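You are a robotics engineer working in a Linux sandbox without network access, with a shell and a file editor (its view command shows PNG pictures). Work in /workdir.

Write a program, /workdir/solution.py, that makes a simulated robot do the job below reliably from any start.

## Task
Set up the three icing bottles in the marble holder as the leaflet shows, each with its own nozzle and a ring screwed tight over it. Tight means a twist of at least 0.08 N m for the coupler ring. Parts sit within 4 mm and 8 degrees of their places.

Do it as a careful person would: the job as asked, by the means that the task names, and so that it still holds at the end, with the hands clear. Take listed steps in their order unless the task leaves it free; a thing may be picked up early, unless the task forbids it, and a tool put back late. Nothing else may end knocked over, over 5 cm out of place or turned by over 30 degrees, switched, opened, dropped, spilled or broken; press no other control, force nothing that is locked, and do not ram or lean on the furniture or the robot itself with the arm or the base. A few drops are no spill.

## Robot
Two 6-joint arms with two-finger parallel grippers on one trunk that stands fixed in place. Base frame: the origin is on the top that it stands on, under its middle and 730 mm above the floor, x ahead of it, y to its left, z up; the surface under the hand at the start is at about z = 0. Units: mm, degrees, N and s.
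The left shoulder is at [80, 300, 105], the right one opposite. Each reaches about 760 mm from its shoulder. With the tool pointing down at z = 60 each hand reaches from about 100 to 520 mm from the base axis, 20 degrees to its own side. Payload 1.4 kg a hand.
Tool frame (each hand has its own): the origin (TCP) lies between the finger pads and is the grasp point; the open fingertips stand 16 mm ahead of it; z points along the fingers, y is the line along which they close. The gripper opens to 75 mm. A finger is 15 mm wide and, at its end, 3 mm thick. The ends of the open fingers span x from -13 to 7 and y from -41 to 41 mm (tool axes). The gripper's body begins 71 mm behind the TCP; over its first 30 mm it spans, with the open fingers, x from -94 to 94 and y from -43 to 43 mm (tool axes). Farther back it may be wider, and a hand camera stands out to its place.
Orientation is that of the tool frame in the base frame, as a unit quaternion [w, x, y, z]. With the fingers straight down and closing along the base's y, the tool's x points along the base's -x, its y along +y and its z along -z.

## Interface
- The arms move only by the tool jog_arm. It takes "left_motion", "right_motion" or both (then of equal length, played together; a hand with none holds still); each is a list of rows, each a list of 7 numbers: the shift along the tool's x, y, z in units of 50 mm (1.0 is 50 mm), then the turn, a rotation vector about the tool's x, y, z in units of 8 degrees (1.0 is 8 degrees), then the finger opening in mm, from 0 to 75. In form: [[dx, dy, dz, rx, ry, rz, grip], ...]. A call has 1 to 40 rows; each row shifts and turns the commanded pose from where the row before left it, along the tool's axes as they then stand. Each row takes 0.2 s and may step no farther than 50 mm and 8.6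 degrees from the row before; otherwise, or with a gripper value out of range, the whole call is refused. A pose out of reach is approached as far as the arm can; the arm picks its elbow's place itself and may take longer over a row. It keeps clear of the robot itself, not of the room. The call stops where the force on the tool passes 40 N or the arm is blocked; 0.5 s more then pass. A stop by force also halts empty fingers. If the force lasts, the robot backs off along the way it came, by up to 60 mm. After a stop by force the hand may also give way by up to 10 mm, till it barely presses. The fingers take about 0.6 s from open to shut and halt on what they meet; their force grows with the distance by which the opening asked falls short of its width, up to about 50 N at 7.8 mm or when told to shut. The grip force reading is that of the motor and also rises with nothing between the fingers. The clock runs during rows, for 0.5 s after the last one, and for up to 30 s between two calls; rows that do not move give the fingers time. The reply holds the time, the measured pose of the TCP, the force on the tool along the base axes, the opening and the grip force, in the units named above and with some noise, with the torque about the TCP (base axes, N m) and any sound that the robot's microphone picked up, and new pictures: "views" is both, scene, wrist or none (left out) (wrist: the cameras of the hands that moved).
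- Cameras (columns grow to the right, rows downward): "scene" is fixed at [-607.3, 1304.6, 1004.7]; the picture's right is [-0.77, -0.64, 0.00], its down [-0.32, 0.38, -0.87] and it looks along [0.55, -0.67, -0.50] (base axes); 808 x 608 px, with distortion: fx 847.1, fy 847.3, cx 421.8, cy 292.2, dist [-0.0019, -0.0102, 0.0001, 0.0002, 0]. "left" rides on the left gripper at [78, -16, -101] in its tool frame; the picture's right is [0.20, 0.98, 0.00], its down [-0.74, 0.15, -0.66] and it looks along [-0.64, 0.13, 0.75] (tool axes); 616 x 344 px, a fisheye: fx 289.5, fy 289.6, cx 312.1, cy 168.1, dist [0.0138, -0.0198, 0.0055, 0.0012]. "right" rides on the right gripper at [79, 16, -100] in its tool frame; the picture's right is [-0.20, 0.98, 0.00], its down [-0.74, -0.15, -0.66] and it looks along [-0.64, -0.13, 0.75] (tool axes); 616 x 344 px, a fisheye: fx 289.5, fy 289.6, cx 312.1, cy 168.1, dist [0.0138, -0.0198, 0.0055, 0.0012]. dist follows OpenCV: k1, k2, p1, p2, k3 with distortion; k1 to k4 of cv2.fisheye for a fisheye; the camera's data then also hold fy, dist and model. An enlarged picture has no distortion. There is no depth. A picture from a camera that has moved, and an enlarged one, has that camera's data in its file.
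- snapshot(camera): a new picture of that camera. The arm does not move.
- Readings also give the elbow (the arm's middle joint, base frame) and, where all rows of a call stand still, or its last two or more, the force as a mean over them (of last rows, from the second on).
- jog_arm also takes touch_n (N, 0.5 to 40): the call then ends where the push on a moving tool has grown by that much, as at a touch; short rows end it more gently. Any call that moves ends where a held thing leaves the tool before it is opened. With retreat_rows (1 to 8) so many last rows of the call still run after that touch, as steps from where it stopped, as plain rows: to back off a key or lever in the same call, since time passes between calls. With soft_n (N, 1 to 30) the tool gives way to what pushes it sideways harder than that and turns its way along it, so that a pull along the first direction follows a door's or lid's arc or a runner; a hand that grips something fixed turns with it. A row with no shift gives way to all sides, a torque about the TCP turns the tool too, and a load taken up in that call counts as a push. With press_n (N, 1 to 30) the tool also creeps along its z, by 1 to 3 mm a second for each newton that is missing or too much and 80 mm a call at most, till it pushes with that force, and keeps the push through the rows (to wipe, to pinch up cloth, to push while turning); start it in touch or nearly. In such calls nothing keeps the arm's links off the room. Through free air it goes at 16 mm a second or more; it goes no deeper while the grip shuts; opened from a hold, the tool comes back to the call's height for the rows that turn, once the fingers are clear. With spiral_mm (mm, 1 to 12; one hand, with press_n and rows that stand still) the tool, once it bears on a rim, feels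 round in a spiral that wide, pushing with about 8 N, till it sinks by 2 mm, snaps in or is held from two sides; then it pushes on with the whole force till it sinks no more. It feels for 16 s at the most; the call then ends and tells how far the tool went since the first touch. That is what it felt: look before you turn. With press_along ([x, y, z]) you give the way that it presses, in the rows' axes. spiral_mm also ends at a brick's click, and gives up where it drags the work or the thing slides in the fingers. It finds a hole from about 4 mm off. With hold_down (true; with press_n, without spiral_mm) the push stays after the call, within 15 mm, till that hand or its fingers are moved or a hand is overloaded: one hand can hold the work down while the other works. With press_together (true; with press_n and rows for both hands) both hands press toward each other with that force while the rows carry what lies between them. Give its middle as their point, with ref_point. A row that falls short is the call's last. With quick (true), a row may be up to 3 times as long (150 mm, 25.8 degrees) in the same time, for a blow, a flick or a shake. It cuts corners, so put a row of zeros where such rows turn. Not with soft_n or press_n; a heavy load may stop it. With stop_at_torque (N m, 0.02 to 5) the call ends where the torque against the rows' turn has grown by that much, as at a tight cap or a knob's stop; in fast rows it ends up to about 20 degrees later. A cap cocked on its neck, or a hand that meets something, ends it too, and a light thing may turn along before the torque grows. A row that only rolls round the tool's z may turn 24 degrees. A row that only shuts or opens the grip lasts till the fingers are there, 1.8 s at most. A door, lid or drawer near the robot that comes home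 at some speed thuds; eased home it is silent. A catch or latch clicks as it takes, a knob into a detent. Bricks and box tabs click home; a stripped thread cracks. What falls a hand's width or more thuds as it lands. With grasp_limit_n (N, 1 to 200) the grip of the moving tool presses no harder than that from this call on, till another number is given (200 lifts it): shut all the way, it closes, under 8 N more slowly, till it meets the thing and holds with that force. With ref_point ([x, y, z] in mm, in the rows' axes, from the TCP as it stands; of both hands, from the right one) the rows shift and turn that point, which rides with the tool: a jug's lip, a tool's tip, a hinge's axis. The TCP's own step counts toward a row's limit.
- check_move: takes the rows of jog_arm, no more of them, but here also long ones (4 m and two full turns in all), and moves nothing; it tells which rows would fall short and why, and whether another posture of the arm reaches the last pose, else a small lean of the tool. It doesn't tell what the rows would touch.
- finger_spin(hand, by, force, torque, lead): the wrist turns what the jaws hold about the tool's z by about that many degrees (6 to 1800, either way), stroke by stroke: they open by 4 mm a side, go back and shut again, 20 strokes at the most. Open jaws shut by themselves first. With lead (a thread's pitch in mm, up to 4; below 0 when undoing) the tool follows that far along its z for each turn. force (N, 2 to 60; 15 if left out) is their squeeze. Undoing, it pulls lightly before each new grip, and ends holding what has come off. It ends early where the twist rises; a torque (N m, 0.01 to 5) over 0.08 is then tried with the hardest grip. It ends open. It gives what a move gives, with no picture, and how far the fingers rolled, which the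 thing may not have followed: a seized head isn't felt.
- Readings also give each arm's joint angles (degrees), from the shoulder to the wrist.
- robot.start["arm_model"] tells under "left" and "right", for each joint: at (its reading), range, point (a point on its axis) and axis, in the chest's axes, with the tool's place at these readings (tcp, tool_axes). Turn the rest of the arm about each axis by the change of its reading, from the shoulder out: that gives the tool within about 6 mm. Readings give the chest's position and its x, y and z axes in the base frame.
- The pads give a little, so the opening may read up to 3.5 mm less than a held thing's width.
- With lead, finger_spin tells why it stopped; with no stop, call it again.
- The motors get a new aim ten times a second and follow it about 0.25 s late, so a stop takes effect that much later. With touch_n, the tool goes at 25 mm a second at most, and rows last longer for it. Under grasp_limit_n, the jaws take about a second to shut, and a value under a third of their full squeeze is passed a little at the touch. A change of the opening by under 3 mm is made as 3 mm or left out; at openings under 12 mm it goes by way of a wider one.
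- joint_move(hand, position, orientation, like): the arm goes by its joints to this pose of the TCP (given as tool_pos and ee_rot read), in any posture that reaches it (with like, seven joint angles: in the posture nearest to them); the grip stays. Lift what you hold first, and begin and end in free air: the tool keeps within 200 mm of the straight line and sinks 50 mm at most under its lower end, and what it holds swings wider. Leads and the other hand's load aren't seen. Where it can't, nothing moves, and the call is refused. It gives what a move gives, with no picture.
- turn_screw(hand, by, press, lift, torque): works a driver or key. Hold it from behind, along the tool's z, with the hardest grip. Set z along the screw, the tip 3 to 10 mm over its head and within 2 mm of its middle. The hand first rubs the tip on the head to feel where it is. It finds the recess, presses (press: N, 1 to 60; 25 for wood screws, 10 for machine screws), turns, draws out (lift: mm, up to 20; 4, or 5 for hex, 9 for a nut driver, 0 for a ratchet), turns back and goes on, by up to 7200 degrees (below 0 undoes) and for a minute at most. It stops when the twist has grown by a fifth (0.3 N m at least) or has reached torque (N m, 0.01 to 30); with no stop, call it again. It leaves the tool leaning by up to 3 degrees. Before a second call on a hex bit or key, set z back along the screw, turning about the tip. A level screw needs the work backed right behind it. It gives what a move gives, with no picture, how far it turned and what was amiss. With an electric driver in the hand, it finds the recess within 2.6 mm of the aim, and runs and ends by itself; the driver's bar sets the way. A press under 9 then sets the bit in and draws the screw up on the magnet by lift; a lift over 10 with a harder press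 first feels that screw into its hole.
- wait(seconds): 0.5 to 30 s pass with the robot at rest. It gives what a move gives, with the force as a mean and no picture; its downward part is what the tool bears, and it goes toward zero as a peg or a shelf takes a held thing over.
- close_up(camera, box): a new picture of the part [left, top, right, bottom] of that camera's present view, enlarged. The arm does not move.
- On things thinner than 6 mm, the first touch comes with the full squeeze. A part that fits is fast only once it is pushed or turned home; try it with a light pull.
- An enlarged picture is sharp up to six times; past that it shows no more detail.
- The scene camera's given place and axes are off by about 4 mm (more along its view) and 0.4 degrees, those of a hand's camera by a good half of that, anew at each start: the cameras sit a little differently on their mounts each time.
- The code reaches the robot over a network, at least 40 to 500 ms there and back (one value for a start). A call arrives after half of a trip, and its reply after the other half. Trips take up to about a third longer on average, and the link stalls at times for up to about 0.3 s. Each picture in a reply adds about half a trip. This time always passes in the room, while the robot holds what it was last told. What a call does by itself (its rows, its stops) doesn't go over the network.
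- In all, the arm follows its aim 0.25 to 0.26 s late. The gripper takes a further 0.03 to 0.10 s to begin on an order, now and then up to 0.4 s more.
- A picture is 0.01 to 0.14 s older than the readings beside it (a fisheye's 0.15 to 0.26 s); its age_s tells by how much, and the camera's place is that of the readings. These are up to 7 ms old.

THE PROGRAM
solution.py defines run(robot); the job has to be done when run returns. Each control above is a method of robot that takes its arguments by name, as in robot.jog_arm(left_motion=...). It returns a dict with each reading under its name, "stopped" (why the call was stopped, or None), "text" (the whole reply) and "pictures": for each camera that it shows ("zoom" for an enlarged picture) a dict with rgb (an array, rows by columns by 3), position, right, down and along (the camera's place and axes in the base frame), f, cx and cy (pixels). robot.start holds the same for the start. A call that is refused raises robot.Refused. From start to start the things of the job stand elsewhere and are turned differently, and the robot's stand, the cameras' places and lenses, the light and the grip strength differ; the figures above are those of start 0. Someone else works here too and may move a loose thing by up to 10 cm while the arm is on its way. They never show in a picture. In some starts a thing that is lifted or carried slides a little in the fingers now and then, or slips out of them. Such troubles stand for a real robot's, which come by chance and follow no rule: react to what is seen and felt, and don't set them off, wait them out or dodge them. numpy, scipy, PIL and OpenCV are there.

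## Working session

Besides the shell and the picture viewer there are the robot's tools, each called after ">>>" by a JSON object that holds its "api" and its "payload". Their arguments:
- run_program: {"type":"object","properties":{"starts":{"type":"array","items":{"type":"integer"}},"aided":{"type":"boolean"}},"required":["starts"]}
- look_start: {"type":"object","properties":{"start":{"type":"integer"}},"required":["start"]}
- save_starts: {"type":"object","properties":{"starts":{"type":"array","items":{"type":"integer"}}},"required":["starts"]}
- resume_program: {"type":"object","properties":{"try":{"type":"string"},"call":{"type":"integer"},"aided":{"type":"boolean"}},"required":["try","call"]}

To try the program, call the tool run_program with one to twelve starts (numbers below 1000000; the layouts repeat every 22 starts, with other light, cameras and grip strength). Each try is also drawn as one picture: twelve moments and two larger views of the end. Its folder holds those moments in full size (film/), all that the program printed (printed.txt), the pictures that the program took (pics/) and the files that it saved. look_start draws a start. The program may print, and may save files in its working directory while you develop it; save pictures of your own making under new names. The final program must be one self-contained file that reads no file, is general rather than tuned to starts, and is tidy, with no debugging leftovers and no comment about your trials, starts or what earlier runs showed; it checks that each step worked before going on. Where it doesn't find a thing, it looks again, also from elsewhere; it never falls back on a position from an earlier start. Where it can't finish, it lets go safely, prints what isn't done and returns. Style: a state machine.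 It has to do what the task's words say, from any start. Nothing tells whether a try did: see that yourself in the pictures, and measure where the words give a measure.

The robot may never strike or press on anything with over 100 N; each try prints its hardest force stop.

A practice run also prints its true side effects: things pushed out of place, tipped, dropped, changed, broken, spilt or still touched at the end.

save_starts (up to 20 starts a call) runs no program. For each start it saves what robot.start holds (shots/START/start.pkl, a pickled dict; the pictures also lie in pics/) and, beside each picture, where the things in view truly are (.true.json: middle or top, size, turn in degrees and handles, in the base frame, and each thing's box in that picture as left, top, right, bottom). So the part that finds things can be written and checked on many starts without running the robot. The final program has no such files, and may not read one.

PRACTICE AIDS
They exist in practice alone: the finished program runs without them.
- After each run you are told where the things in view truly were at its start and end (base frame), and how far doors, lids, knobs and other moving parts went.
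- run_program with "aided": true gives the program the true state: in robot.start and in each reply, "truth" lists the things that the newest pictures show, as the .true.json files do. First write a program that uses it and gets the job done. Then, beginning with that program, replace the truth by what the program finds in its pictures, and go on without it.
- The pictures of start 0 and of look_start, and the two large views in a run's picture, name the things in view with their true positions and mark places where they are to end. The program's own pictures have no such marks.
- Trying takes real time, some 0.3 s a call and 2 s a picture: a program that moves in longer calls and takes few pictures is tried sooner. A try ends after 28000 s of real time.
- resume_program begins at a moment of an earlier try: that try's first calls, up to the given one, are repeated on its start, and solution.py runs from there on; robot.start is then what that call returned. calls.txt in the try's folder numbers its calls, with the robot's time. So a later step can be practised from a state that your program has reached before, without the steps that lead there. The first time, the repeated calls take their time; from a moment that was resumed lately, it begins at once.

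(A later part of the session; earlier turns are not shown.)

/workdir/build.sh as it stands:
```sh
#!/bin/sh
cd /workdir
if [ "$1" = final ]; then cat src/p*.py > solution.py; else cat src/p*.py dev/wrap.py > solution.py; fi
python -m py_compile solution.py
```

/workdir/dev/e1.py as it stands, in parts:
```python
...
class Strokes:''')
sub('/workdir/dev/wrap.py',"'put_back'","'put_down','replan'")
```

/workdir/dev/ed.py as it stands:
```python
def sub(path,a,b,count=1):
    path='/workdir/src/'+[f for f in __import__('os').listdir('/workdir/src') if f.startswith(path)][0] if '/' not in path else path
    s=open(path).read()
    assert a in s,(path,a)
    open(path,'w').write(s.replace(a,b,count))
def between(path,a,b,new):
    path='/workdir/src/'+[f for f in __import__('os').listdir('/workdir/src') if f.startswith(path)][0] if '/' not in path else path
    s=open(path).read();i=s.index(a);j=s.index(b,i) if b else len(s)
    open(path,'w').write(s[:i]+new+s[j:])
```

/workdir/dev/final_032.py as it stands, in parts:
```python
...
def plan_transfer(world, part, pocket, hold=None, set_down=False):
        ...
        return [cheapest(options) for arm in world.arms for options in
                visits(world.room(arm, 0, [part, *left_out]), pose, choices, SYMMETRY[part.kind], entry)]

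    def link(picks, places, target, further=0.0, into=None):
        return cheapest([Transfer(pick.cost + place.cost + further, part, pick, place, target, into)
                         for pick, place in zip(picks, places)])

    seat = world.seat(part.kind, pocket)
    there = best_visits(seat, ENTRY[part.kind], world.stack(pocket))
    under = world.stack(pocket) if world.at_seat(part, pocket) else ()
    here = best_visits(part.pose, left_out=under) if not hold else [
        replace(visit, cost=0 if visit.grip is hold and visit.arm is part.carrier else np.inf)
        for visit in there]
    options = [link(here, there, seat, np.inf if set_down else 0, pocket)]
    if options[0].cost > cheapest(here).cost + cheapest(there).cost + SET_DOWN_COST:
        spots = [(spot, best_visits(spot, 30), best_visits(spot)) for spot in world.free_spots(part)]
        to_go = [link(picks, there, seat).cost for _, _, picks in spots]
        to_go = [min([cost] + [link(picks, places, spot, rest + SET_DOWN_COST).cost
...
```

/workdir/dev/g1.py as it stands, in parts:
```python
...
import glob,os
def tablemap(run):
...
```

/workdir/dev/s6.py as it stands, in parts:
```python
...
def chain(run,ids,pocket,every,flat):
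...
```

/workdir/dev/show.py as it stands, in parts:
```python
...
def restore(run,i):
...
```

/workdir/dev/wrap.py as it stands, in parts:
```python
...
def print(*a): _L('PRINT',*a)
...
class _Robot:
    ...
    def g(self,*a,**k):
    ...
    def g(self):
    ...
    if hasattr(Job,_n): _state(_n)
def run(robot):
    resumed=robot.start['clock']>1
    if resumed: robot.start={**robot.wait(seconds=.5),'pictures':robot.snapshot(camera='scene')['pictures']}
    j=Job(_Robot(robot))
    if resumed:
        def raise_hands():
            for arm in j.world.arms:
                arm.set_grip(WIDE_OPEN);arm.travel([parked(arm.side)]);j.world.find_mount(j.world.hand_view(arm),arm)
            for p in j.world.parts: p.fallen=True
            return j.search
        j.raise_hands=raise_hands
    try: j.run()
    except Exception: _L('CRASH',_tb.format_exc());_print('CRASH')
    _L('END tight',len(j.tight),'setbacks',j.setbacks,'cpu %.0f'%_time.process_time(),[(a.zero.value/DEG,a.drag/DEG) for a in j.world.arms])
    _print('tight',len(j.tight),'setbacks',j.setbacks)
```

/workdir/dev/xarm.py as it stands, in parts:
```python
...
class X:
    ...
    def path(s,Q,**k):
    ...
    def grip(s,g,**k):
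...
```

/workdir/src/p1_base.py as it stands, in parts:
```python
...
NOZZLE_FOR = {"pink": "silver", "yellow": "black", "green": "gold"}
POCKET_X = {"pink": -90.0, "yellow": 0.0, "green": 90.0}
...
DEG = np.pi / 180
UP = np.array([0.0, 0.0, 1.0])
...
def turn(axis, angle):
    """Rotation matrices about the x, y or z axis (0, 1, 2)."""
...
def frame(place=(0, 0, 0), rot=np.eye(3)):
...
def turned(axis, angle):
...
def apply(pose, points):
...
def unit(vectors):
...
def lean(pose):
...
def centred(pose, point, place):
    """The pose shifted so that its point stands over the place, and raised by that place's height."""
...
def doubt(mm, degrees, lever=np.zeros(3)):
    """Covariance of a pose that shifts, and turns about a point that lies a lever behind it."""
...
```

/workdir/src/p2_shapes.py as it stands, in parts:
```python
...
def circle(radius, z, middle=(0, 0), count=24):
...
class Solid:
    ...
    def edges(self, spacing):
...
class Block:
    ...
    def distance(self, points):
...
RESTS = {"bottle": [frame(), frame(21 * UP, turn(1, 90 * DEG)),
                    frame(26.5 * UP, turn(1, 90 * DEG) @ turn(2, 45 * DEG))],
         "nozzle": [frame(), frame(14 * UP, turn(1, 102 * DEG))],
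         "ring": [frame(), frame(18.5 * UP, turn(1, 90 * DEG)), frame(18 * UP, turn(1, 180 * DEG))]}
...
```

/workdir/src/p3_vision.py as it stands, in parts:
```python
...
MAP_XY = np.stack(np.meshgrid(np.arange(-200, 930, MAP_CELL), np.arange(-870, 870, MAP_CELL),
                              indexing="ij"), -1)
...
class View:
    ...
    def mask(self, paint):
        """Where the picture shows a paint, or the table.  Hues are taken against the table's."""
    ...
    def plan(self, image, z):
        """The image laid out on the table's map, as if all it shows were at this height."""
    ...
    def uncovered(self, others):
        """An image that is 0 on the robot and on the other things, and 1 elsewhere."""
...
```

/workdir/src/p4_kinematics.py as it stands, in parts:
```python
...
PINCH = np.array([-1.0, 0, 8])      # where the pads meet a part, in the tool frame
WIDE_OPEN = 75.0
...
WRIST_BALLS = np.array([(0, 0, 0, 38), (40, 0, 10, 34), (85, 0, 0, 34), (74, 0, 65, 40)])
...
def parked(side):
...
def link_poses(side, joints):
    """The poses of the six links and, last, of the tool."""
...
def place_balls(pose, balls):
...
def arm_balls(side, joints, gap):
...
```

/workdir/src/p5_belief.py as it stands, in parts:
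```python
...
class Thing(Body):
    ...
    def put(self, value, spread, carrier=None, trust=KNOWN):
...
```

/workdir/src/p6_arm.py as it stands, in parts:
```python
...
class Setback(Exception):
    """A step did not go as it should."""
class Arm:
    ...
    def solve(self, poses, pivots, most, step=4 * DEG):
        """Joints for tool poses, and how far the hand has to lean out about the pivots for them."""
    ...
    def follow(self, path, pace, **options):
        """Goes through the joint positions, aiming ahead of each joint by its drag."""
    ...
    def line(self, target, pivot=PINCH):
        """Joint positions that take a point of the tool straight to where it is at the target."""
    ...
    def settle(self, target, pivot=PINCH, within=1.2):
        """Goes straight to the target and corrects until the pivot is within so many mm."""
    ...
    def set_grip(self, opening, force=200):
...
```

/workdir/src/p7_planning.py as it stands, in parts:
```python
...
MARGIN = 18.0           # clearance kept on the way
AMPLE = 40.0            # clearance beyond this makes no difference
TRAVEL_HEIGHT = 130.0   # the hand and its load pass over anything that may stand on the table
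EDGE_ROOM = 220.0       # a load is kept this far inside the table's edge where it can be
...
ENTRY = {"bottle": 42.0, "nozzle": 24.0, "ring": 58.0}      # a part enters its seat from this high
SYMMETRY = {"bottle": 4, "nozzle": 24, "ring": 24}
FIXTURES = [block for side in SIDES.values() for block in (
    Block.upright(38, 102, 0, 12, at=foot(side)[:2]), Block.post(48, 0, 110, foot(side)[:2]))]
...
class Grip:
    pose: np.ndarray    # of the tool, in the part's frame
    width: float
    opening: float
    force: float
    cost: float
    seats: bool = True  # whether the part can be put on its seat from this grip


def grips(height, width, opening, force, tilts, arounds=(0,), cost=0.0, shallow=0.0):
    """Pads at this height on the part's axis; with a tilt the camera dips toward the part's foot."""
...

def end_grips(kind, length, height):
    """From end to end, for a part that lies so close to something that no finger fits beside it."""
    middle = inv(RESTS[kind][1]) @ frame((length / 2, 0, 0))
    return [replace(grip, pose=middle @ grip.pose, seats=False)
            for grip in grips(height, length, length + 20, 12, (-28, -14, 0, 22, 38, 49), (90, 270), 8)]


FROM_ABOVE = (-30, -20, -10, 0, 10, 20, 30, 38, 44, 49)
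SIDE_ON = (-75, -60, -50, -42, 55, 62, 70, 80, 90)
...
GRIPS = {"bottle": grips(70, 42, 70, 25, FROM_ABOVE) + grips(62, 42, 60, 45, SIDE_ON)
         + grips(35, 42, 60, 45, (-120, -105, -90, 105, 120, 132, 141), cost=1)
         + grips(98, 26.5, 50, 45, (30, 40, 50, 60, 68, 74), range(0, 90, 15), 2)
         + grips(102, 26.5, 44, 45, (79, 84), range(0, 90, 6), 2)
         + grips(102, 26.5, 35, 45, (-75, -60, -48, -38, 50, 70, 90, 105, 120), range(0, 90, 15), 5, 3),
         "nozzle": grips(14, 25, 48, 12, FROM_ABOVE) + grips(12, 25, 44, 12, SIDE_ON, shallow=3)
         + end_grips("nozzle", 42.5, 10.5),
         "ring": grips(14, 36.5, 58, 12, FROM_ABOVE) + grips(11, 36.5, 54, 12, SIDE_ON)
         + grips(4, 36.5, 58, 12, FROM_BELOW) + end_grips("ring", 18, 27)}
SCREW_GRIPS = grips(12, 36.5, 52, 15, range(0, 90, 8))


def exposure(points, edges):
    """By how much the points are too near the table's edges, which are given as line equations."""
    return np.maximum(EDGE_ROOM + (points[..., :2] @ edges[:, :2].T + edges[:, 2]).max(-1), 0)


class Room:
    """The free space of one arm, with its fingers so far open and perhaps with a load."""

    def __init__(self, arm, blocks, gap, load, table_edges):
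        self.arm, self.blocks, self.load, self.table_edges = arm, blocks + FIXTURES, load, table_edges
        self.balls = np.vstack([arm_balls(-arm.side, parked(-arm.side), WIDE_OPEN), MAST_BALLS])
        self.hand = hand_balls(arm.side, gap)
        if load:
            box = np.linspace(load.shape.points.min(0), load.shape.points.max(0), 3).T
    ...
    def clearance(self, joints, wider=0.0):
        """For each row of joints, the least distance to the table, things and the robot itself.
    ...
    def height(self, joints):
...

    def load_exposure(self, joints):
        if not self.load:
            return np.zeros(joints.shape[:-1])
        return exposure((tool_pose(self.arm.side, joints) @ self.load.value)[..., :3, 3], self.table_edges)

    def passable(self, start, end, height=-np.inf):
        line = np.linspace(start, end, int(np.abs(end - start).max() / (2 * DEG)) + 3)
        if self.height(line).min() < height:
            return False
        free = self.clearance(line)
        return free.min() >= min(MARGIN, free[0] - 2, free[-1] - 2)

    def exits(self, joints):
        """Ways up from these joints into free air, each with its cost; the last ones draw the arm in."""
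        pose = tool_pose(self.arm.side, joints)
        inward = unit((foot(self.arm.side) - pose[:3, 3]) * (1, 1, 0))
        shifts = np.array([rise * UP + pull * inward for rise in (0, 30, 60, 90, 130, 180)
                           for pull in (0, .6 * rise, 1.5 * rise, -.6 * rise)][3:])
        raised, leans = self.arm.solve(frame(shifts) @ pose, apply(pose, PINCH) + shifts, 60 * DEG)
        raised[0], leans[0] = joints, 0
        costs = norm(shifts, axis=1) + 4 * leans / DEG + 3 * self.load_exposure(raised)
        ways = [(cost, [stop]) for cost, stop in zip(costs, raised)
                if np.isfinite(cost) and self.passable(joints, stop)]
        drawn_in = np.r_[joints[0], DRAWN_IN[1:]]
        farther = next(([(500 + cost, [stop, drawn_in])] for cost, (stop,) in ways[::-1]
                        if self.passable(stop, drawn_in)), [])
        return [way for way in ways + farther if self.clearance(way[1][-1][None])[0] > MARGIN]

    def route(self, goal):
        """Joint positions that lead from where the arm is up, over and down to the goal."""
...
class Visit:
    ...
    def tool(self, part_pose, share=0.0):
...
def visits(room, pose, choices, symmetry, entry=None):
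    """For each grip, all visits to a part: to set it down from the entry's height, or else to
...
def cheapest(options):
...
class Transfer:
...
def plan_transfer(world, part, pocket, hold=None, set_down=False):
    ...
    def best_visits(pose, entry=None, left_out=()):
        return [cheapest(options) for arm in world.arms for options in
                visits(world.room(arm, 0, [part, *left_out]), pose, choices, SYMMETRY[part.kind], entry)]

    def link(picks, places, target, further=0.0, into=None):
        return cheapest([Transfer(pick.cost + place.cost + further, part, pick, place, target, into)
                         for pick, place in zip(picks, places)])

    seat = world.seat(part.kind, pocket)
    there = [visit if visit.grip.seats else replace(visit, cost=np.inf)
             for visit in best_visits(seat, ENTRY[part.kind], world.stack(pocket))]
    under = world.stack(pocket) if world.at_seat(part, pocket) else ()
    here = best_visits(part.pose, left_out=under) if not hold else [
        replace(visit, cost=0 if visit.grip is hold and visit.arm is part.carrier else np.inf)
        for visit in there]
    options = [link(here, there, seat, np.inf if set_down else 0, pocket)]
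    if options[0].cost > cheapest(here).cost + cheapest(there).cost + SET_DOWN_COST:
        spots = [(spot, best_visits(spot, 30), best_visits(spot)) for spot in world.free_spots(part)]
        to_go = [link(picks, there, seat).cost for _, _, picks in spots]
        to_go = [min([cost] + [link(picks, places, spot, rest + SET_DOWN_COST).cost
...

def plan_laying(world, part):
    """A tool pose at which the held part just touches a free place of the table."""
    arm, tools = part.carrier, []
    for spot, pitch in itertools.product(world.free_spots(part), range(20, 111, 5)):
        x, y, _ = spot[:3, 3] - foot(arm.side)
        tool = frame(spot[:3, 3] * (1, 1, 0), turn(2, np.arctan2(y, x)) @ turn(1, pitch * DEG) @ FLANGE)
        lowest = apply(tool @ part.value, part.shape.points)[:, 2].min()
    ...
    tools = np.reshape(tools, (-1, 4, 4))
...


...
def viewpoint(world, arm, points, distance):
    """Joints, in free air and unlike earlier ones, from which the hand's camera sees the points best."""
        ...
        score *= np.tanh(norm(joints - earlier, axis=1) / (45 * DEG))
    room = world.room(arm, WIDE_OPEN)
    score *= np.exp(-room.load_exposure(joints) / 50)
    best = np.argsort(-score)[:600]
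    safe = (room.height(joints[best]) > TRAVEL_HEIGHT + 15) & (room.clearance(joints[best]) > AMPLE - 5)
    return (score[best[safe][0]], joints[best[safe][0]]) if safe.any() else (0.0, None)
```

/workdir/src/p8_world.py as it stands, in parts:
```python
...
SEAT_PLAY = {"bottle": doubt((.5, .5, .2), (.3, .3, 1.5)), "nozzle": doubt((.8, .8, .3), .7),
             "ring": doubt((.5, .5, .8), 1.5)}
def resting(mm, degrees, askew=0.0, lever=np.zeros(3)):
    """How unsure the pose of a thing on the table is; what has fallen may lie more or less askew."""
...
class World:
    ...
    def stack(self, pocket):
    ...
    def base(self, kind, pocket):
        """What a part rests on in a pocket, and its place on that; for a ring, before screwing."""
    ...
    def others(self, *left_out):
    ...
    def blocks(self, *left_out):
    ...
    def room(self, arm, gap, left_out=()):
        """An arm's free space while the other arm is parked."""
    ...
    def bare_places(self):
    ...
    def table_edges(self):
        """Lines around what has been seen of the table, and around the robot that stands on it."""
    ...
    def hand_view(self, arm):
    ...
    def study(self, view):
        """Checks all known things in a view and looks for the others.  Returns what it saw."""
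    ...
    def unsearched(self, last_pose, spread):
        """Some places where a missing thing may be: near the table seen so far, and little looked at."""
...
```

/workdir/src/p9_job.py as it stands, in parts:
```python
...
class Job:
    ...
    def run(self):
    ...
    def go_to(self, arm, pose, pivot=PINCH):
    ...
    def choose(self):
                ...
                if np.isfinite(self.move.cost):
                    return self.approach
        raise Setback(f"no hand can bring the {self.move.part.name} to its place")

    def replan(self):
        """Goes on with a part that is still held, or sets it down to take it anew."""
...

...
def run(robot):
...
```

```bash
cd /workdir/dev && python - <<'E'
from ed import *
sub('p7','''    seats: bool = True  # whether the part can be put on its seat from this grip
''','')
between('p7','def end_grips','FROM_ABOVE = (','')
sub('p7','''
         + end_grips("nozzle", 42.5, 10.5),''',',')
sub('p7',''' + end_grips("ring", 18, 27)}''','}')
sub('p7','''    there = [visit if visit.grip.seats else replace(visit, cost=np.inf)
             for visit in best_visits(seat, ENTRY[part.kind], world.stack(pocket))]
''','''    there = best_visits(seat, ENTRY[part.kind], world.stack(pocket))
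''')
sub('p7','''SCREW_GRIPS = ''','''DRAG_GRIPS = grips(0, 25, 64, 10, FROM_ABOVE)
SCREW_GRIPS = ''')
sub('p7','''def plan_laying(''','''def plan_drag(world, part):
    """For a small part that lies against something: a visit that pinches it any way round,
    and the way along the table that leads clear."""
    def room_along(way):
        points = np.linspace(part.middle, part.middle + way, 5)
        return np.min([block.distance(points) for block in world.blocks(part) + FIXTURES], 0).sum()

    options = []
    for way in sorted(circle(55, 0), key=room_along)[-3:]:
        place = pinch_place(part, way)
        for arm in world.arms:
            here, there = (itertools.chain(*visits(world.room(arm, 0, [part]), pose, DRAG_GRIPS, 48))
                           for pose in (place, frame(way) @ place))
            options += [(visit.cost + end.cost, visit, way) for visit, end in zip(here, there)]
    cost, visit, way = min(options, key=lambda option: option[0])
    if np.isinf(cost):
        raise Setback(f"no hand can get at the {part.name}")
    return visit, way


def pinch_place(part, way):
    """Where a part is pinched to be dragged: a little to its free side, and clear of the table."""
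    return frame(np.maximum(part.middle + 4 * unit(way), (-np.inf, -np.inf, 10.5)))


def plan_laying(''')
sub('p9','''                    return self.approach
        raise Setback(f"no hand can bring''','''                    return self.approach
        if self.move.part.kind != "bottle":
            return self.drag_clear
        raise Setback(f"no hand can bring''')
sub('p9','''    def replan(self):''','''    def drag_clear(self):
        """Slides a part away from what it lies against, so that the fingers fit round it."""
        world, part = self.world, self.move.part
        visit, way = plan_drag(world, part)
        arm = visit.arm
        self.go_to(arm, visit.tool(pinch_place(part, way), 1))
        arm.set_grip(visit.grip.opening)
        for share in (.4, 0):
            if world.study(world.hand_view(arm))[part] is False:
                raise Setback(f"the {part.name} is not where it was")
            arm.settle(visit.tool(pinch_place(part, way), share), within=1.5 + 6 * share)
        arm.set_grip(0, visit.grip.force)
        arm.follow(arm.line(frame(way + 2 * UP) @ arm.pose), 5)
        arm.set_grip(visit.grip.opening)
        part.put(frame(way) @ part.pose, resting(12, 30))
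        part.fallen = True
        raise Setback(f"the {part.name} could not be taken where it lay")

    def replan(self):''')
E
cd .. && ./build.sh && awk 'length>110' src/*.py; cd dev; export OMP_NUM_THREADS=1; cat > g6.py <<'E'
from show import *
rng=np.random.default_rng(1)
for run,i,idx,rest in(('033_start103',67,-1,1),('033_start107',56,-1,1),('033_start109',60,-1,1),('033_start119',60,-1,1),('033_start110',50,3,1),('033_start110',18,0,1),('033_start107',18,0,1)):
    w,v,d=restore(run,i);p=w.parts[idx];p.pocket=None;r=[];t=time.time()
    for k in range(24):
        side=rng.choice([0,1,1,1,2,3,3,3]);n=turn(2,side*np.pi/2)[:,0];h=(140,46)[side%2];o=(46,140)[side%2]
        pose=turned(2,(side+1)*np.pi/2+rng.choice([0,np.pi])+rng.normal(0,.6))@RESTS[p.kind][rest]
        pose=centred(pose,p.shape.middle,np.cross(UP,n)*rng.uniform(-o,o));pose=frame(n*(h-(apply(pose,p.shape.points)@n).min()))@pose
        p.put(w.holder.pose@pose,doubt(1,1))
        if min(b.distance(apply(p.pose,p.shape.points)).min() for b in w.blocks(p,w.holder)+FIXTURES)<3: continue
        V=[cheapest(o) for a in w.arms for o in visits(w.room(a,0,[p]),p.pose,GRIPS[p.kind],SYMMETRY[p.kind])]
        c=c2=min(v.cost for v in V)
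        if np.isinf(c) and p.kind!='bottle':
            try: c2=plan_drag(w,p)[0].cost
            except Setback: pass
        r.append((c,c2,side))
    r=np.array(r);print(run,p.name,len(r),'none before',np.isinf(r[:,0]).sum(),'after',np.isinf(r[:,1]).sum(),r[np.isinf(r[:,1]),2],'median',np.median(r[:,1]),'%.0fs'%(time.time()-t),flush=True)
E
timeout 570 python g6.py
```

```text
033_start103 silver nozzle 24 none before 21 after 10 [3. 0. 0. 3. 0. 3. 0. 3. 3. 3.] median 14.600841508082596 9s
033_start107 silver nozzle 24 none before 24 after 20 [1. 3. 3. 1. 3. 1. 0. 0. 3. 1. 3. 1. 1. 0. 1. 1. 1. 3. 3. 0.] median inf 11s
033_start109 silver nozzle 24 none before 20 after 5 [2. 1. 2. 2. 2.] median 4.475674853140799 15s
033_start119 silver nozzle 24 none before 24 after 18 [3. 3. 0. 3. 3. 0. 3. 3. 0. 1. 3. 2. 3. 1. 3. 3. 2. 0.] median inf 16s
033_start110 ring 24 none before 24 after 0 [] median 1.3259572479317332 17s
033_start110 pink bottle 21 none before 4 after 4 [1. 3. 3. 3.] median 5.7730489460918655 1s
033_start107 pink bottle 13 none before 6 after 6 [0. 3. 1. 0. 0. 3.] median 19.974897494542574 1s
```

```bash
cd /workdir/dev && export OMP_NUM_THREADS=1; cat > g7.py <<'E'
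from show import *
G=grips(0,25,56,10,range(-48,76,6));tl=np.arange(-48,76,6)
for run,i in(('033_start107',56),('033_start119',60),('033_start103',67)):
    w,v,d=restore(run,i);p=w.parts[-1];p.pocket=None
    for side,u in((0,0),(1,-60),(1,90),(2,0),(3,-90),(3,45)):
        n=turn(2,side*np.pi/2)[:,0];h=(140,46)[side%2];out=[]
        pl=w.holder.pose@frame(n*(h+15)+np.cross(UP,n)*u+10.5*UP)
        for a in w.arms:
            room=w.room(a,0,[p]);best=[]
            for roll in(0,15,-15):
                tools=np.array([frame(abs(roll)/2*UP)@pl@turned(2,np.arange(48)*np.pi/24)@g.pose@frame(PINCH)@turned(0,roll*DEG)@frame(-PINCH) for g in G]).reshape(-1,4,4)
                j,l=a.solve(tools,tools[:,:3,3],0);ok=np.flatnonzero(np.isfinite(l))
                if len(ok):
                    c=room.clearance(j[ok],np.full(len(ok),56.));k=ok[c.argmax()];best.append('%.0f(t%d,%d)'%(c.max(),tl[k//48],(k%48*7.5-side*90)%360))
            out.append(a.name[0]+' '+' '.join(best))
        print(run[4:],side,u,pl[:2,3].round(),' | '.join(out))
E
timeout 570 python g7.py
```

```text
start107 0 0 [631. 201.] l -18(t30,285) -2(t18,0) -16(t54,232) | r 
start107 1 -60 [521. 178.] l -13(t30,210) -2(t30,187) -4(t36,172) | r -17(t54,240) -17(t54,255) -15(t54,217)
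start107 1 90 [414.  72.] l -15(t30,217) -2(t30,187) -2(t30,172) | r 3(t-12,7) 7(t0,0) 5(t48,172)
start107 2 0 [411. -17.] l -14(t30,7) -2(t30,187) -2(t24,7) | r 7(t48,180) 5(t48,187) 5(t48,172)
start107 3 -90 [500. -14.] l -13(t30,7) -2(t24,352) -2(t24,7) | r -7(t24,7) -13(t12,172) 3(t12,0)
start107 3 45 [596.  80.] l -12(t30,15) -17(t24,45) -6(t24,7) | r -18(t54,112) -16(t54,127) -17(t60,97)
start119 0 0 [135. 214.] l -8(t18,187) -8(t24,195) -1(t30,172) | r -7(t24,352) -2(t24,352) -9(t18,187)
start119 1 -60 [188. 114.] l -6(t18,7) -1(t18,0) -1(t18,0) | r 7(t48,180) 5(t48,187) 5(t48,172)
start119 1 90 [319.  41.] l -6(t18,7) -1(t18,0) -1(t18,0) | r 7(t48,180) 5(t48,187) 5(t48,172)
start119 2 0 [405.  63.] l -9(t18,345) -1(t18,0) -1(t18,0) | r 1(t6,352) 0(t42,180) 6(t-6,0)
start119 3 -90 [378. 147.] l -11(t18,195) -1(t18,0) -1(t18,0) | r -5(t24,352) -2(t24,352) -2(t24,0)
start119 3 45 [261. 213.] l -11(t18,337) -1(t18,0) -3(t12,0) | r -5(t24,0) -6(t24,0) -2(t24,7)
start103 0 0 [726.  -4.] l -38(t66,322) -30(t66,330) -34(t66,307) | r -38(t66,0) -34(t66,15) -30(t66,345)
start103 1 -60 [624.  44.] l -1(t48,195) 2(t-36,345) 5(t48,172) | r -19(t54,262) -16(t42,322) -16(t54,240)
start103 1 90 [475.  25.] l 7(t48,180) 5(t48,187) 5(t48,172) | r -3(t18,352) 7(t0,0) -8(t36,195)
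start103 2 0 [418. -44.] l 5(t42,180) 5(t48,187) 5(t48,172) | r 5(t42,180) 5(t48,187) 5(t48,172)
start103 3 -90 [491. -96.] l -15(t30,15) -16(t54,120) -2(t24,7) | r 6(t-12,0) 1(t-24,345) 6(t-6,0)
start103 3 45 [624. -79.] l -23(t60,75) -22(t54,97) -20(t60,67) | r -8(t42,150) -9(t36,165) 0(t-18,352)
```

```bash
cd /workdir/dev && python - <<'E'
from ed import *
sub('p7','''DRAG_GRIPS = grips(0, 25, 64, 10, FROM_ABOVE)
''','''# A small part is dragged between the fingers, a lying bottle under their tips.
DRAG_GRIPS = {"bottle": drag_grips(24, 14), "nozzle": drag_grips(0, 62), "ring": drag_grips(0, 58)}
''')
sub('p7','''FROM_ABOVE = (''','''def drag_grips(height, opening):
    """Rough holds for tight places: the hand may be canted, and may keep a little back."""
    return [replace(grip, cost=grip.cost + abs(cant) / 4 + back / 2,
                    pose=frame((-back, 0, abs(cant) * DEG * opening / 2)) @ grip.pose
                    @ frame(PINCH, turn(0, cant * DEG)) @ frame(-PINCH))
            for grip in grips(height, 0, opening, 10, FROM_ABOVE)
            for cant in (0, 12, -12, 24, -24) for back in (0, 7)]


FROM_ABOVE = (''')
between('p7','def plan_drag(','def plan_laying(','''def drag_place(part, way):
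    """Where a part is held to be dragged: a little to its free side, and clear of the table."""
    return frame(np.maximum(part.middle + 4 * unit(way), (-np.inf, -np.inf, 10.5)))


def plan_drag(world, part):
    """For a part that lies against something: a visit to it, and a way along the table that leads clear."""
    def room_along(way):
        points = np.linspace(part.middle, part.middle + way, 5)
        return np.min([block.distance(points) for block in world.blocks(part) + FIXTURES], 0).sum()

    options = []
    for way in sorted(circle(50, 0, count=12), key=room_along)[-2:]:
        place, choices = drag_place(part, way), DRAG_GRIPS[part.kind]
        for arm in world.arms:
            here, there = (itertools.chain(*visits(world.room(arm, 0, [part]), pose, choices, 48))
                           for pose in (place, frame(way) @ place))
            options += [(visit.cost + min(end.cost, 20), visit, way) for visit, end in zip(here, there)]
    cost, visit, way = min(options, key=lambda option: option[0])
    if np.isinf(cost):
        raise Setback(f"no hand can get at the {part.name}")
    return visit, way


''')
sub('p9','''        if self.move.part.kind != "bottle":
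''','''        if lean(self.move.part.pose) > 60 * DEG:
''')
between('p9','    def drag_clear(','    def replan(','''    def drag_clear(self):
        """Slides a fallen part away from what it lies against, so that the fingers fit round it."""
        world, part = self.world, self.move.part
        visit, way = plan_drag(world, part)
        arm = visit.arm
        self.go_to(arm, visit.tool(drag_place(part, way), 1))
        arm.set_grip(visit.grip.opening)
        for share in (.4, .1):
            if world.study(world.hand_view(arm))[part] is False:
                raise Setback(f"the {part.name} is not where it was")
            arm.settle(visit.tool(drag_place(part, way), share), within=1 + 7 * share)
        arm.follow(arm.line(visit.tool(drag_place(part, way))), 5)
        arm.set_grip(0, visit.grip.force)
        arm.follow(arm.line(frame(way) @ visit.tool(drag_place(part, way))), 5)
        arm.set_grip(visit.grip.opening)
        part.put(frame(way) @ part.pose, resting(20, 30))
        raise Setback(f"the {part.name} could not be taken where it lay")

''')
E
cd .. && ./build.sh && awk 'length>110' src/*.py; cd dev; export OMP_NUM_THREADS=1; sed -i "s/ and p.kind!='bottle'//" g6.py; timeout 570 python g6.py; grep -n "VIEW 58\|#23[01] " ../runs/033_start103/log.txt | cut -c1-60
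```

```text
033_start103 silver nozzle 24 none before 21 after 6 [0. 0. 0. 3. 0. 3.] median 8.380964946450248 32s
033_start107 silver nozzle 24 none before 24 after 6 [3. 3. 3. 3. 0. 3.] median 11.221961712490657 52s
033_start109 silver nozzle 24 none before 20 after 0 [] median 4.596181363275298 58s
033_start119 silver nozzle 24 none before 24 after 0 [] median 10.899322242401606 92s
033_start110 ring 24 none before 24 after 0 [] median 1.3233663809960805 75s
033_start110 pink bottle 21 none before 4 after 0 [] median 4.381794022407863 12s
033_start107 pink bottle 13 none before 6 after 0 [] median 3.607647543377617 8s
516:  VIEW 58 call 228 right
523:   #230 547s r 3rows [475.2, -70.9, 222.5] F [-0.1, -0.4
525:   #231 552s r 19rows [225.0, -394.5, 289.7] F [-0.2, 0.
```

```bash
cd /workdir/dev && python - <<'E'
from ed import *
sub('/workdir/dev/wrap.py','''            for p in j.world.parts: p.fallen=True
''','''            for p in j.world.parts: p.fallen=True
            w=j.world;w.holder.put(frame((SEED[0],SEED[1],0),turn(2,SEED[2]*DEG)),resting(10,3))
            for pk,n in zip(POCKET_X,SEED[3]):
                for name in (pk+' bottle',NOZZLE_FOR[pk]+' nozzle','ring')[:n]:
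                    p=next(p for p in w.parts if p.name==name and not p.pocket);b,pl=w.base(p.kind,pk);p.put(pl,SEAT_PLAY[p.kind],b);p.pocket=pk
''')
sub('/workdir/dev/wrap.py','def run(robot):','SEED=(566,-25,7,(1,2,2))\ndef run(robot):')
E
cd .. && ./build.sh
```

```text
(no output)
```

>>> {"api": "resume_program", "payload": {"try": "033_start103", "call": 231, "aided": true}}

```text
start 103: the program ran to its end; ended at 1550 s after 404 calls; force stops 0; side effects: none; picture: runs/034_start103/film.png
truly, at the start (base frame, mm): marble bottle holder middle [566.0, -25.0, 19.0], turned 7.0 degrees; pink icing bottle middle [627.0, 218.0, 56.0], turned 120.0 degrees; silver star nozzle middle [92.0, 63.0, 21.0], turned 127.0 degrees; yellow icing bottle middle [764.0, 201.0, 56.0], turned 30.0 degrees; black round nozzle middle [330.0, 127.0, 21.0], turned -8.0 degrees; green icing bottle middle [759.0, 17.0, 56.0], turned -122.0 degrees; gold fluted nozzle middle [214.0, 77.0, 21.0], turned -139.0 degrees; coupler ring middle [510.0, 277.0, 9.0], turned 7.0 degrees; coupler ring middle [375.0, -72.0, 9.0], turned 12.0 degrees; coupler ring middle [393.0, 92.0, 9.0], turned -4.0 degrees; leaflet middle [628.0, -276.0, 133.0], turned -160.0 degrees
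truly, at the end (base frame, mm): marble bottle holder middle [566.0, -25.0, 19.0], turned 7.0 degrees; pink icing bottle middle [476.0, -33.0, 66.0], turned 4.0 degrees; silver star nozzle middle [476.0, -32.0, 133.0], turned 143.0 degrees; yellow icing bottle middle [566.0, -21.0, 66.0], turned -86.0 degrees; black round nozzle middle [566.0, -21.0, 133.0], turned -45.0 degrees; green icing bottle middle [655.0, -10.0, 66.0], turned -176.0 degrees; gold fluted nozzle middle [655.0, -10.0, 133.0], turned 91.0 degrees; coupler ring middle [655.0, -10.0, 109.0], turned -106.0 degrees; coupler ring middle [476.0, -33.0, 109.0], turned 19.0 degrees; coupler ring middle [566.0, -21.0, 109.0], turned -41.0 degrees
tight 3 setbacks 0
```

```bash
cd /workdir/dev && export OMP_NUM_THREADS=1; python lg.py 034_start103 'PRINT|CRASH|FOUND silver|STATE (approach|drag)' | cut -c1-140 | head -20; awk '/FOUND silver/{f=1} f&&/silver|#/{print} /could not be taken/{c++; if(c==1) exit}' ../runs/034_start103/log.txt | tail -20 | cut -c1-120
```

```text
== 034_start103
v3 FOUND silver nozzle m0.89 s1.00 [457.3 22.2 13.7] [-2.8 0.4 -0.1] y0 lean 100/103
v13 PRINT Setback in search: the right arm was stopped: stopped in row 10 (right hand): the arm was blocked
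v17 PRINT Setback in drag_clear: the silver nozzle could not be taken where it lay
v18 STATE approach call 56 cpu 41 silver nozzle right tilt -75 w25 cost 6.9 -> pink [483. -30.3 111.8]
v21 PRINT Setback in carry: the right arm does not reach its place
v25 STATE approach call 83 cpu 55 ring left tilt 49 w36 cost 12.0 -> green [661.5 -6.7 106.3]
v35 STATE approach call 254 cpu 62 ring right tilt 44 w36 cost 1.6 -> yellow [570.7 -18.1 106.4]
v44 STATE approach call 333 cpu 69 ring right tilt 30 w36 cost 0.4 -> pink [481.9 -28.9 106.3]
   #34 667s r 3rows [217.1, -400.5, 263.0] F [0.8, -0.3, -0.6] Tz 0.01 gap 74.7 
    OBS silver nozzle T True m0.76 s1.00 p1.00 z2.2 d1018 [ 5.1  3.6 -0.8] y0 lean 102/103
   #36 676s r 10rows [225.9, -394.5, 285.8] F [0.4, -0.2, -0.2] Tz -0.01 gap 74.7 
   #37 680s l 17rows [594.0, 223.5, 196.5] F [-1.4, -0.7, -1.0] Tz 0.01 gap 74.7 
   #38 682s l 1rows [594.1, 223.5, 196.5] F [-1.4, -0.1, -0.7] Tz -0.03 gap 74.7 
   #39 690s l 22rows [422.3, 90.5, 127.0] F [0.0, -0.5, -0.4] Tz 0.01 gap 74.7 
   #40 692s l 4rows [422.4, 90.6, 126.9] F [-0.4, 0.3, 0.0] Tz 0.01 gap 61.8 
   #41 693s l 1rows [422.4, 90.6, 126.9] F [0.5, -0.3, 0.7] Tz -0.02 gap 61.8 
    OBS silver nozzle T True m0.84 s1.00 p1.00 z2.1 d248 [ 4.6  3.9 -0.7] y0 lean 103/103
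   #42 697s l 9rows [430.7, 53.0, 63.3] F [-1.2, 0.4, -0.8] Tz -0.04 gap 61.8 
   #43 698s l 1rows [430.7, 53.0, 63.3] F [-0.2, 0.9, -0.4] Tz 0.02 gap 61.8 
    OBS silver nozzle T True m0.78 s1.00 p1.00 z2.1 d182 [ 4.9  4.3 -0.5] y0 lean 103/103
   #44 700s l 6rows [436.4, 35.3, 26.3] F [-1.5, 0.2, -1.7] Tz 0.01 gap 61.8 
   #45 702s l 3rows [435.6, 34.6, 26.6] F [-0.9, 0.3, 0.5] Tz -0.01 gap 61.8 
   #46 704s l 3rows [436.1, 33.8, 27.0] F [-0.4, 0.6, -0.4] Tz 0.0 gap 61.8 
   #47 705s l 5rows [440.1, 25.5, 19.8] F [0.8, 0.2, -0.2] Tz -0.03 gap 61.8 
   #48 708s l 4rows [440.4, 25.9, 19.8] F [-0.2, -0.6, 0.8] Tz 0.0 gap 43.7 
   #49 711s l 12rows [462.7, 66.1, 20.9] F [-1.0, 0.1, -0.4] Tz -0.03 gap 41.1 
   #50 713s l 4rows [463.1, 66.6, 20.8] F [-0.6, 0.0, 0.4] Tz -0.02 gap 62.2 
PRINT Setback in drag_clear: the silver nozzle could not be taken where it lay
```

```bash
cd /workdir/dev && export OMP_NUM_THREADS=1; python lg.py 034_start103 '#|STATE|FOUND|False' 0 14 | cut -c1-175 | tail -32; rm -f ../out/a.png; python show.py 034_start103 11 12 13 14; python - <<'E'
from show import *
for i in(12,13,14):
    w,v,d=restore('034_start103',i);print(i,[ (a.joints/DEG).round() for a in w.arms],[(t.name,t.trust,t.pose[:2,3].round()) for t in w.things if t.trust<2 or t is w.leaflet])
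E
grep -l "blocked" ../runs/*/log.txt ../runs/*/printed.txt
```

```text
v4 #12 584s l 1rows [358.2, -42.8, 272.2] F [0.8, -0.8, -0.5] Tz 0.0 gap 74.7
v5 #13 593s l 19rows [230.6, 393.1, 295.8] F [0.3, -0.1, 0.8] Tz 0.03 gap 74.7
v5 #14 598s r 21rows [261.8, -148.4, 239.5] F [0.2, -0.2, 0.8] Tz 0.0 gap 74.7
v5 #15 599s r 1rows [261.8, -148.4, 239.5] F [0.1, 1.1, 0.3] Tz 0.03 gap 74.7
v6 FOUND ring m0.89 s1.00 [372.5 -76.2 0.3] [4.5 0.6 0.3] y0 lean 1/0
v6 #16 607s r 25rows [508.3, -99.4, 221.5] F [-2.4, 0.1, -1.5] Tz 0.03 gap 74.7
v6 #17 608s r 1rows [508.3, -99.3, 221.7] F [-1.3, -0.1, -0.9] Tz -0.03 gap 74.7
v7 #18 615s r 22rows [508.2, -204.4, 290.9] F [0.3, -0.8, -1.3] Tz -0.02 gap 74.7
v7 #19 616s r 1rows [508.2, -204.4, 291.0] F [-0.5, 0.8, -0.1] Tz 0.02 gap 74.7
v8 STATE search call 19 cpu 19
v8 #20 622s r 20rows [416.6, -16.5, 189.8] F [0.6, 1.0, 0.2] Tz -0.02 gap 74.7
v8 #21 623s r 1rows [416.6, -16.5, 189.8] F [0.5, 0.0, 0.0] Tz -0.05 gap 74.7
v9 OBS silver nozzle T False m0.33 s1.00 p1.00 z0.5 d295 [ 4.7 5.4 -0.7] y0 lean 103/103
v9 #22 627s r 12rows [133.0, -112.9, 180.6] F [-1.0, -0.4, 0.2] Tz 0.02 gap 74.7
v9 #23 628s r 1rows [133.0, -112.9, 180.6] F [-0.1, 0.2, 0.3] Tz 0.02 gap 74.7
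v10 #24 633s r 14rows [225.4, -395.9, 289.9] F [0.8, 0.7, -0.7] Tz 0.01 gap 74.7
v10 #25 636s l 14rows [354.3, 341.3, 171.7] F [0.1, 0.4, 1.1] Tz 0.02 gap 74.7
v10 #26 638s l 1rows [354.2, 341.3, 171.7] F [0.8, -0.1, 0.5] Tz -0.02 gap 74.7
v11 #27 645s l 21rows [249.3, 286.4, 218.6] F [-0.4, -0.6, -0.4] Tz 0.01 gap 74.7
v11 #28 646s l 1rows [249.3, 286.4, 218.6] F [-0.2, -0.5, -0.4] Tz 0.02 gap 74.7
v12 #29 654s l 18rows [149.6, -48.5, 240.2] F [0.5, -0.6, 0.7] Tz 0.01 gap 74.7
v12 #30 654s l 1rows [149.5, -48.4, 240.1] F [0.2, -0.7, 0.8] Tz -0.03 gap 74.7
v13 #31 662s l 27rows [224.3, 389.7, 294.9] F [0.2, 0.0, -0.8] Tz 0.0 gap 74.7
v13 #32 665s r 15rows [217.1, -400.5, 263.0] F [-0.3, 0.1, -0.5] Tz 0.0 gap 74.7 STOP stopped in row 10 (right hand): the arm was blocked
v13 STATE recover call 32 cpu 29
v13 #33 666s l 3rows [224.2, 389.8, 294.8] F [0.3, 0.6, -0.3] Tz -0.01 gap 74.7
v13 #34 667s r 3rows [217.1, -400.5, 263.0] F [0.8, -0.3, -0.6] Tz 0.01 gap 74.7
v13 STATE search call 34 cpu 29
v14 FOUND ring m0.93 s1.00 [513. 282.2 -0. ] [ 3.2 4.9 -0. ] y0 lean 2/0
v14 #36 676s r 10rows [225.9, -394.5, 285.8] F [0.4, -0.2, -0.2] Tz -0.01 gap 74.7
v14 #37 680s l 17rows [594.0, 223.5, 196.5] F [-1.4, -0.7, -1.0] Tz 0.01 gap 74.7
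v14 #38 682s l 1rows [594.1, 223.5, 196.5] F [-1.4, -0.1, -0.7] Tz -0.03 gap 74.7
12 [array([  4., -26.,  13.,  81., -18.,  42.]), array([-30., -29.,  -0.,  80.,  -0.,  -0.])] [('leaflet', 3, array([ 639., -271.])), ('ring', 0, array([0., 0.]))]
13 [array([-89.,   8., -16.,  76.,  17.,  63.]), array([-31., -29.,  -0.,  80.,  -0.,  -0.])] [('leaflet', 3, array([ 639., -274.])), ('ring', 0, array([0., 0.]))]
14 [array([ 31., -30.,  -0.,  80.,  -0.,   0.]), array([-59., -31.,  10.,  81.,  21.,  31.])] [('leaflet', 3, array([ 638., -273.])), ('ring', 0, array([0., 0.]))]
../runs/034_start103/log.txt
```

View /workdir/out/a.png

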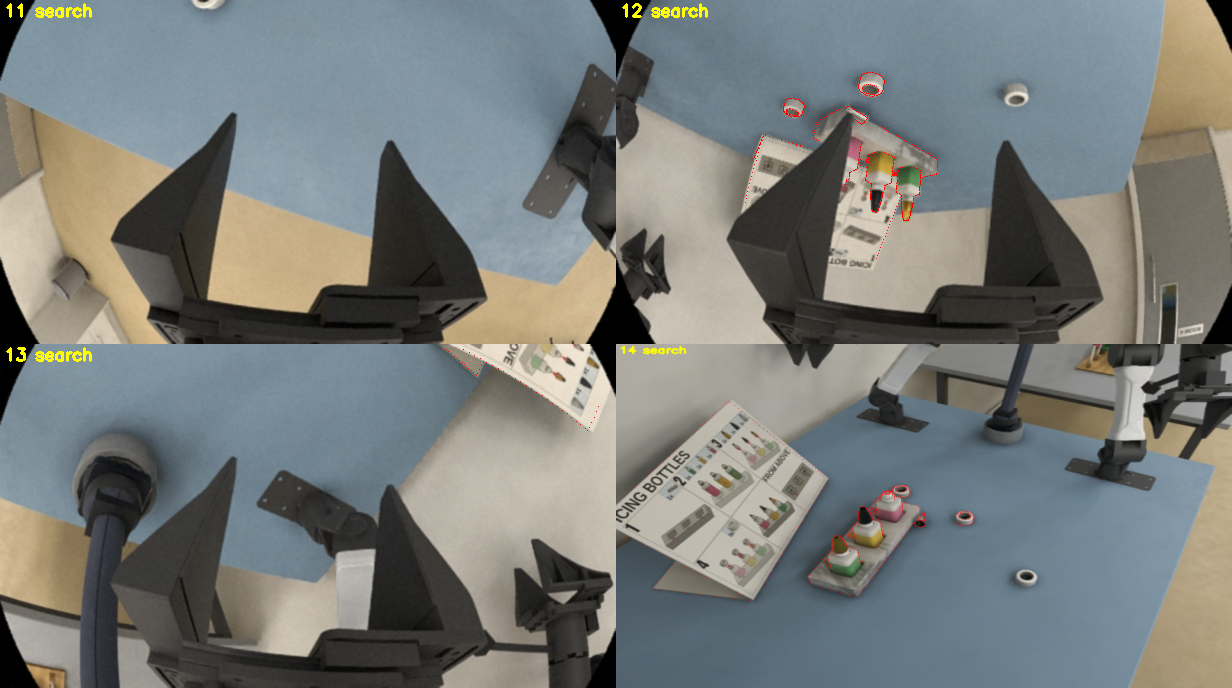

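```bash
cd /workdir/dev && export OMP_NUM_THREADS=1; cat > g8.py <<'E'
from show import *
import glob,os
out={}
for r in ['034_start103']+[os.path.basename(r) for r in sorted(glob.glob('/workdir/runs/028_*')+glob.glob('/workdir/runs/029_*'))]:
    T=np.zeros(MAP_XY.shape[:2],bool);Q=[]
    for i in range(3,min(len(os.listdir(f'/workdir/runs/{r}/views')),90)):
        w,v,d=restore(r,i)
        if i<45: T|=v.plan(v.uncovered(w.others())*v.mask('table'),0)>.5
        Q+=[(a.side,a.joints,d['state'],i) for a in w.arms if np.abs(a.joints-parked(a.side)).max()>.1]
    w.table=T;P=w.bare_places()[:,:2];E=w.table_edges()
    H=P[ConvexHull(P).vertices];D=(np.roll(H,-1,0)-H)@(1,1j);M=(np.roll(H,-1,0)+H)/2;D=D[(M[:,0]<900)&(M[:,0]>-190)&(abs(M[:,1])<840)]
    ang=np.angle((D**4/abs(D)**2).sum())/4;back=w.leaflet.pose[:2,1]
    n=max((np.array([np.cos(ang+k*np.pi/2),np.sin(ang+k*np.pi/2)]) for k in range(4)),key=lambda n:n@back);e=(P@n).max()+25
    ov=lambda s,q:(lambda b:(b[:,:2]@n+b[:,3]).max()-e)(arm_balls(s,q,75))
    o=sorted([(round(ov(s,q)),st,i) for s,q,st,i in Q])[::-1][:3]
    print(r[4:],'wall %.0f leaflet off %.0f, %.0f mm before it; parked %.0f'%(np.arctan2(n[1],n[0])/DEG,np.arcsin(n[0]*back[1]-n[1]*back[0])/DEG,e-w.leaflet.pose[:2,3]@n,ov(-1,parked(-1))),o,flush=True)
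    out[r]=(n,e)
pickle.dump(out,open('../out/walls.pkl','wb'))
E
timeout 570 python g8.py
```

```text
start103 wall -87 leaflet off 17, 204 mm before it; parked -34 [(-3, 'search', 14), (-72, 'search', 10), (-135, 'calibrate', 6)]
start74 wall 2 leaflet off -3, 217 mm before it; parked -707 [(-285, 'grasp', 26), (-295, 'approach', 25), (-314, 'approach', 24)]
start75 wall 2 leaflet off -14, 214 mm before it; parked -677 [(-361, 'grasp', 63), (-369, 'grasp', 48), (-376, 'approach', 47)]
start76 wall -90 leaflet off -4, 212 mm before it; parked -208 [(-218, 'approach', 84), (-223, 'grasp', 85), (-228, 'approach', 74)]
start77 wall -42 leaflet off -9, 203 mm before it; parked -268 [(-327, 'grasp', 61), (-339, 'approach', 60), (-340, 'grasp', 28)]
start78 wall 0 leaflet off 1, 204 mm before it; parked -581 [(-314, 'grasp', 56), (-327, 'approach', 89), (-328, 'approach', 55)]
start79 wall -45 leaflet off -5, 140 mm before it; parked -234 [(-158, 'calibrate', 8), (-267, 'verify', 34), (-268, 'insert', 33)]
start80 wall -42 leaflet off -6, 390 mm before it; parked -415 [(-397, 'search', 14), (-488, 'grasp', 74), (-502, 'approach', 73)]
start81 wall -89 leaflet off 19, 229 mm before it; parked -42 [(-94, 'approach', 37), (-104, 'approach', 55), (-139, 'calibrate', 9)]
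start82 wall -0 leaflet off -1, 195 mm before it; parked -605 [(-291, 'grasp', 34), (-300, 'approach', 33), (-311, 'grasp', 52)]
start83 wall -45 leaflet off 2, 242 mm before it; parked -237 [(-175, 'search', 30), (-211, 'search', 17), (-257, 'search', 16)]
start84 wall 2 leaflet off -6, 272 mm before it; parked -703 [(-363, 'grasp', 81), (-377, 'approach', 80), (-384, 'grasp', 38)]
start85 wall -47 leaflet off -3, 235 mm before it; parked -243 [(-250, 'search', 18), (-291, 'calibrate', 15), (-360, 'insert', 59)]
start84 wall 2 leaflet off -6, 278 mm before it; parked -716 [(-371, 'grasp', 73), (-385, 'approach', 72), (-389, 'grasp', 31)]
start86 wall 1 leaflet off 14, 234 mm before it; parked -686 [(-369, 'search', 81), (-370, 'grasp', 84), (-370, 'grasp', 73)]
start87 wall -87 leaflet off 4, 157 mm before it; parked -33 [(-104, 'approach', 45), (-117, 'calibrate', 7), (-121, 'approach', 46)]
start88 wall -2 leaflet off 2, 213 mm before it; parked -662 [(-309, 'search', 20), (-345, 'grasp', 46), (-354, 'approach', 45)]
start89 wall -0 leaflet off 3, 266 mm before it; parked -665 [(-300, 'grasp', 74), (-304, 'grasp', 26), (-314, 'approach', 73)]
start90 wall -45 leaflet off -2, 235 mm before it; parked -270 [(-316, 'grasp', 88), (-322, 'grasp', 45), (-329, 'approach', 87)]
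start91 wall -45 leaflet off -7, 196 mm before it; parked -183 [(-219, 'calibrate', 14), (-255, 'approach', 35), (-263, 'approach', 36)]
start92 wall -40 leaflet off 5, 179 mm before it; parked -265 [(-195, 'calibrate', 15), (-256, 'calibrate', 14), (-277, 'grasp', 29)]
start93 wall 3 leaflet off 10, 262 mm before it; parked -718 [(-391, 'grasp', 28), (-404, 'approach', 27), (-406, 'grasp', 47)]
start94 wall 1 leaflet off -4, 217 mm before it; parked -685 [(-334, 'grasp', 28), (-346, 'approach', 27), (-359, 'approach', 26)]
start95 wall -43 leaflet off -4, 211 mm before it; parked -275 [(-200, 'search', 21), (-319, 'grasp', 30), (-325, 'grasp', 48)]
start96 wall -1 leaflet off 0, 190 mm before it; parked -651 [(-276, 'grasp', 27), (-286, 'approach', 26), (-304, 'carry', 22)]
```

```bash
cd /workdir/dev && python - <<'E'
from ed import *
between('p7','def exposure(','class Room','''def exposure(points, edges, room=EDGE_ROOM):
    """By how much the points lack this room to the table's edges, which are given as line equations."""
    return np.maximum(room + (points[..., :2] @ edges[:, :2].T + edges[:, 2]).max(-1), 0)


''')
between('p7','    def load_exposure(','    def passable(','''    def edge_risk(self, joints):
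        """A cost for being near the table's edge: a wall may stand there, or a load fall off."""
        poses = link_poses(self.arm.side, joints)
        balls = np.concatenate([place_balls(poses[3], WRIST_BALLS), place_balls(poses[-1], self.hand)], 1)
        risk = 6 * exposure(balls, self.table_edges, balls[..., 3] + MARGIN).max(1)
        if self.load:
            risk += exposure((poses[-1] @ self.load.value)[:, :3, 3], self.table_edges)
        return risk

''')
sub('p7','self.load_exposure(raised)','self.edge_risk(raised)')
between('p7','''    room = world.room(arm, WIDE_OPEN)
    score *=''',None,'''    best = np.argsort(-score)[:600]
    room, joints = world.room(arm, WIDE_OPEN), joints[best]
    safe = (room.height(joints) > TRAVEL_HEIGHT + 15) & (room.clearance(joints) > AMPLE - 5)
    score = score[best] * safe * np.exp(-room.edge_risk(joints) / 50)
    return score.max(), joints[score.argmax()]


''')
E
cd .. && ./build.sh && awk 'length>110' src/*.py; cd dev; export OMP_NUM_THREADS=1; cat > g9.py <<'E'
from show import *
from g1 import tablemap
W=pickle.load(open('../out/walls.pkl','rb'))
for r in('034_start103','029_start87'):
    T,_,i=tablemap(r);n,e=W[r]
    for on in(0,1):
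        w,v,d=restore(r,i);w.table=T;a=w.arms[1];o=[];t=time.time();f=Room.edge_risk;bad=0
        if not on: Room.edge_risk=lambda s,j:np.zeros(len(j))
        for k in range(40):
            pts=w.unsearched(frame((200,-380,0)),100) if k%2 else np.array([[w.random.uniform(100,400),w.random.uniform(-440,-200),10]])
            s,q=viewpoint(w,a,pts,300 if k%2 else 200);a.viewpoints.append(q)
            if k%3==0: a.reading=parked(-1)-a.error
            try: path=[a.joints]+w.room(a,75).route(q)
            except Setback: bad+=1;continue
            a.reading=q-a.error
            o.append(max((b[:,:2]@n+b[:,3]).max()-e for x,y in zip(path,path[1:]) for j in np.linspace(x,y,12) for b in [arm_balls(-1,j,75)]))
        Room.edge_risk=f;print(r,on,np.sort(o)[-8:].round(),bad,'%.1fs'%((time.time()-t)/40))
E
timeout 500 python g9.py
```

```text
034_start103 0 [54. 55. 63. 66. 67. 67. 68. 72.] 0 0.4s
034_start103 1 [-34. -34. -34. -34. -34. -34. -34. -34.] 0 0.4s
029_start87 0 [-33. -33. -33. -33. -33. -33. -33. -33.] 0 0.4s
029_start87 1 [-33. -33. -33. -33. -33. -33. -33. -33.] 0 0.4s
```

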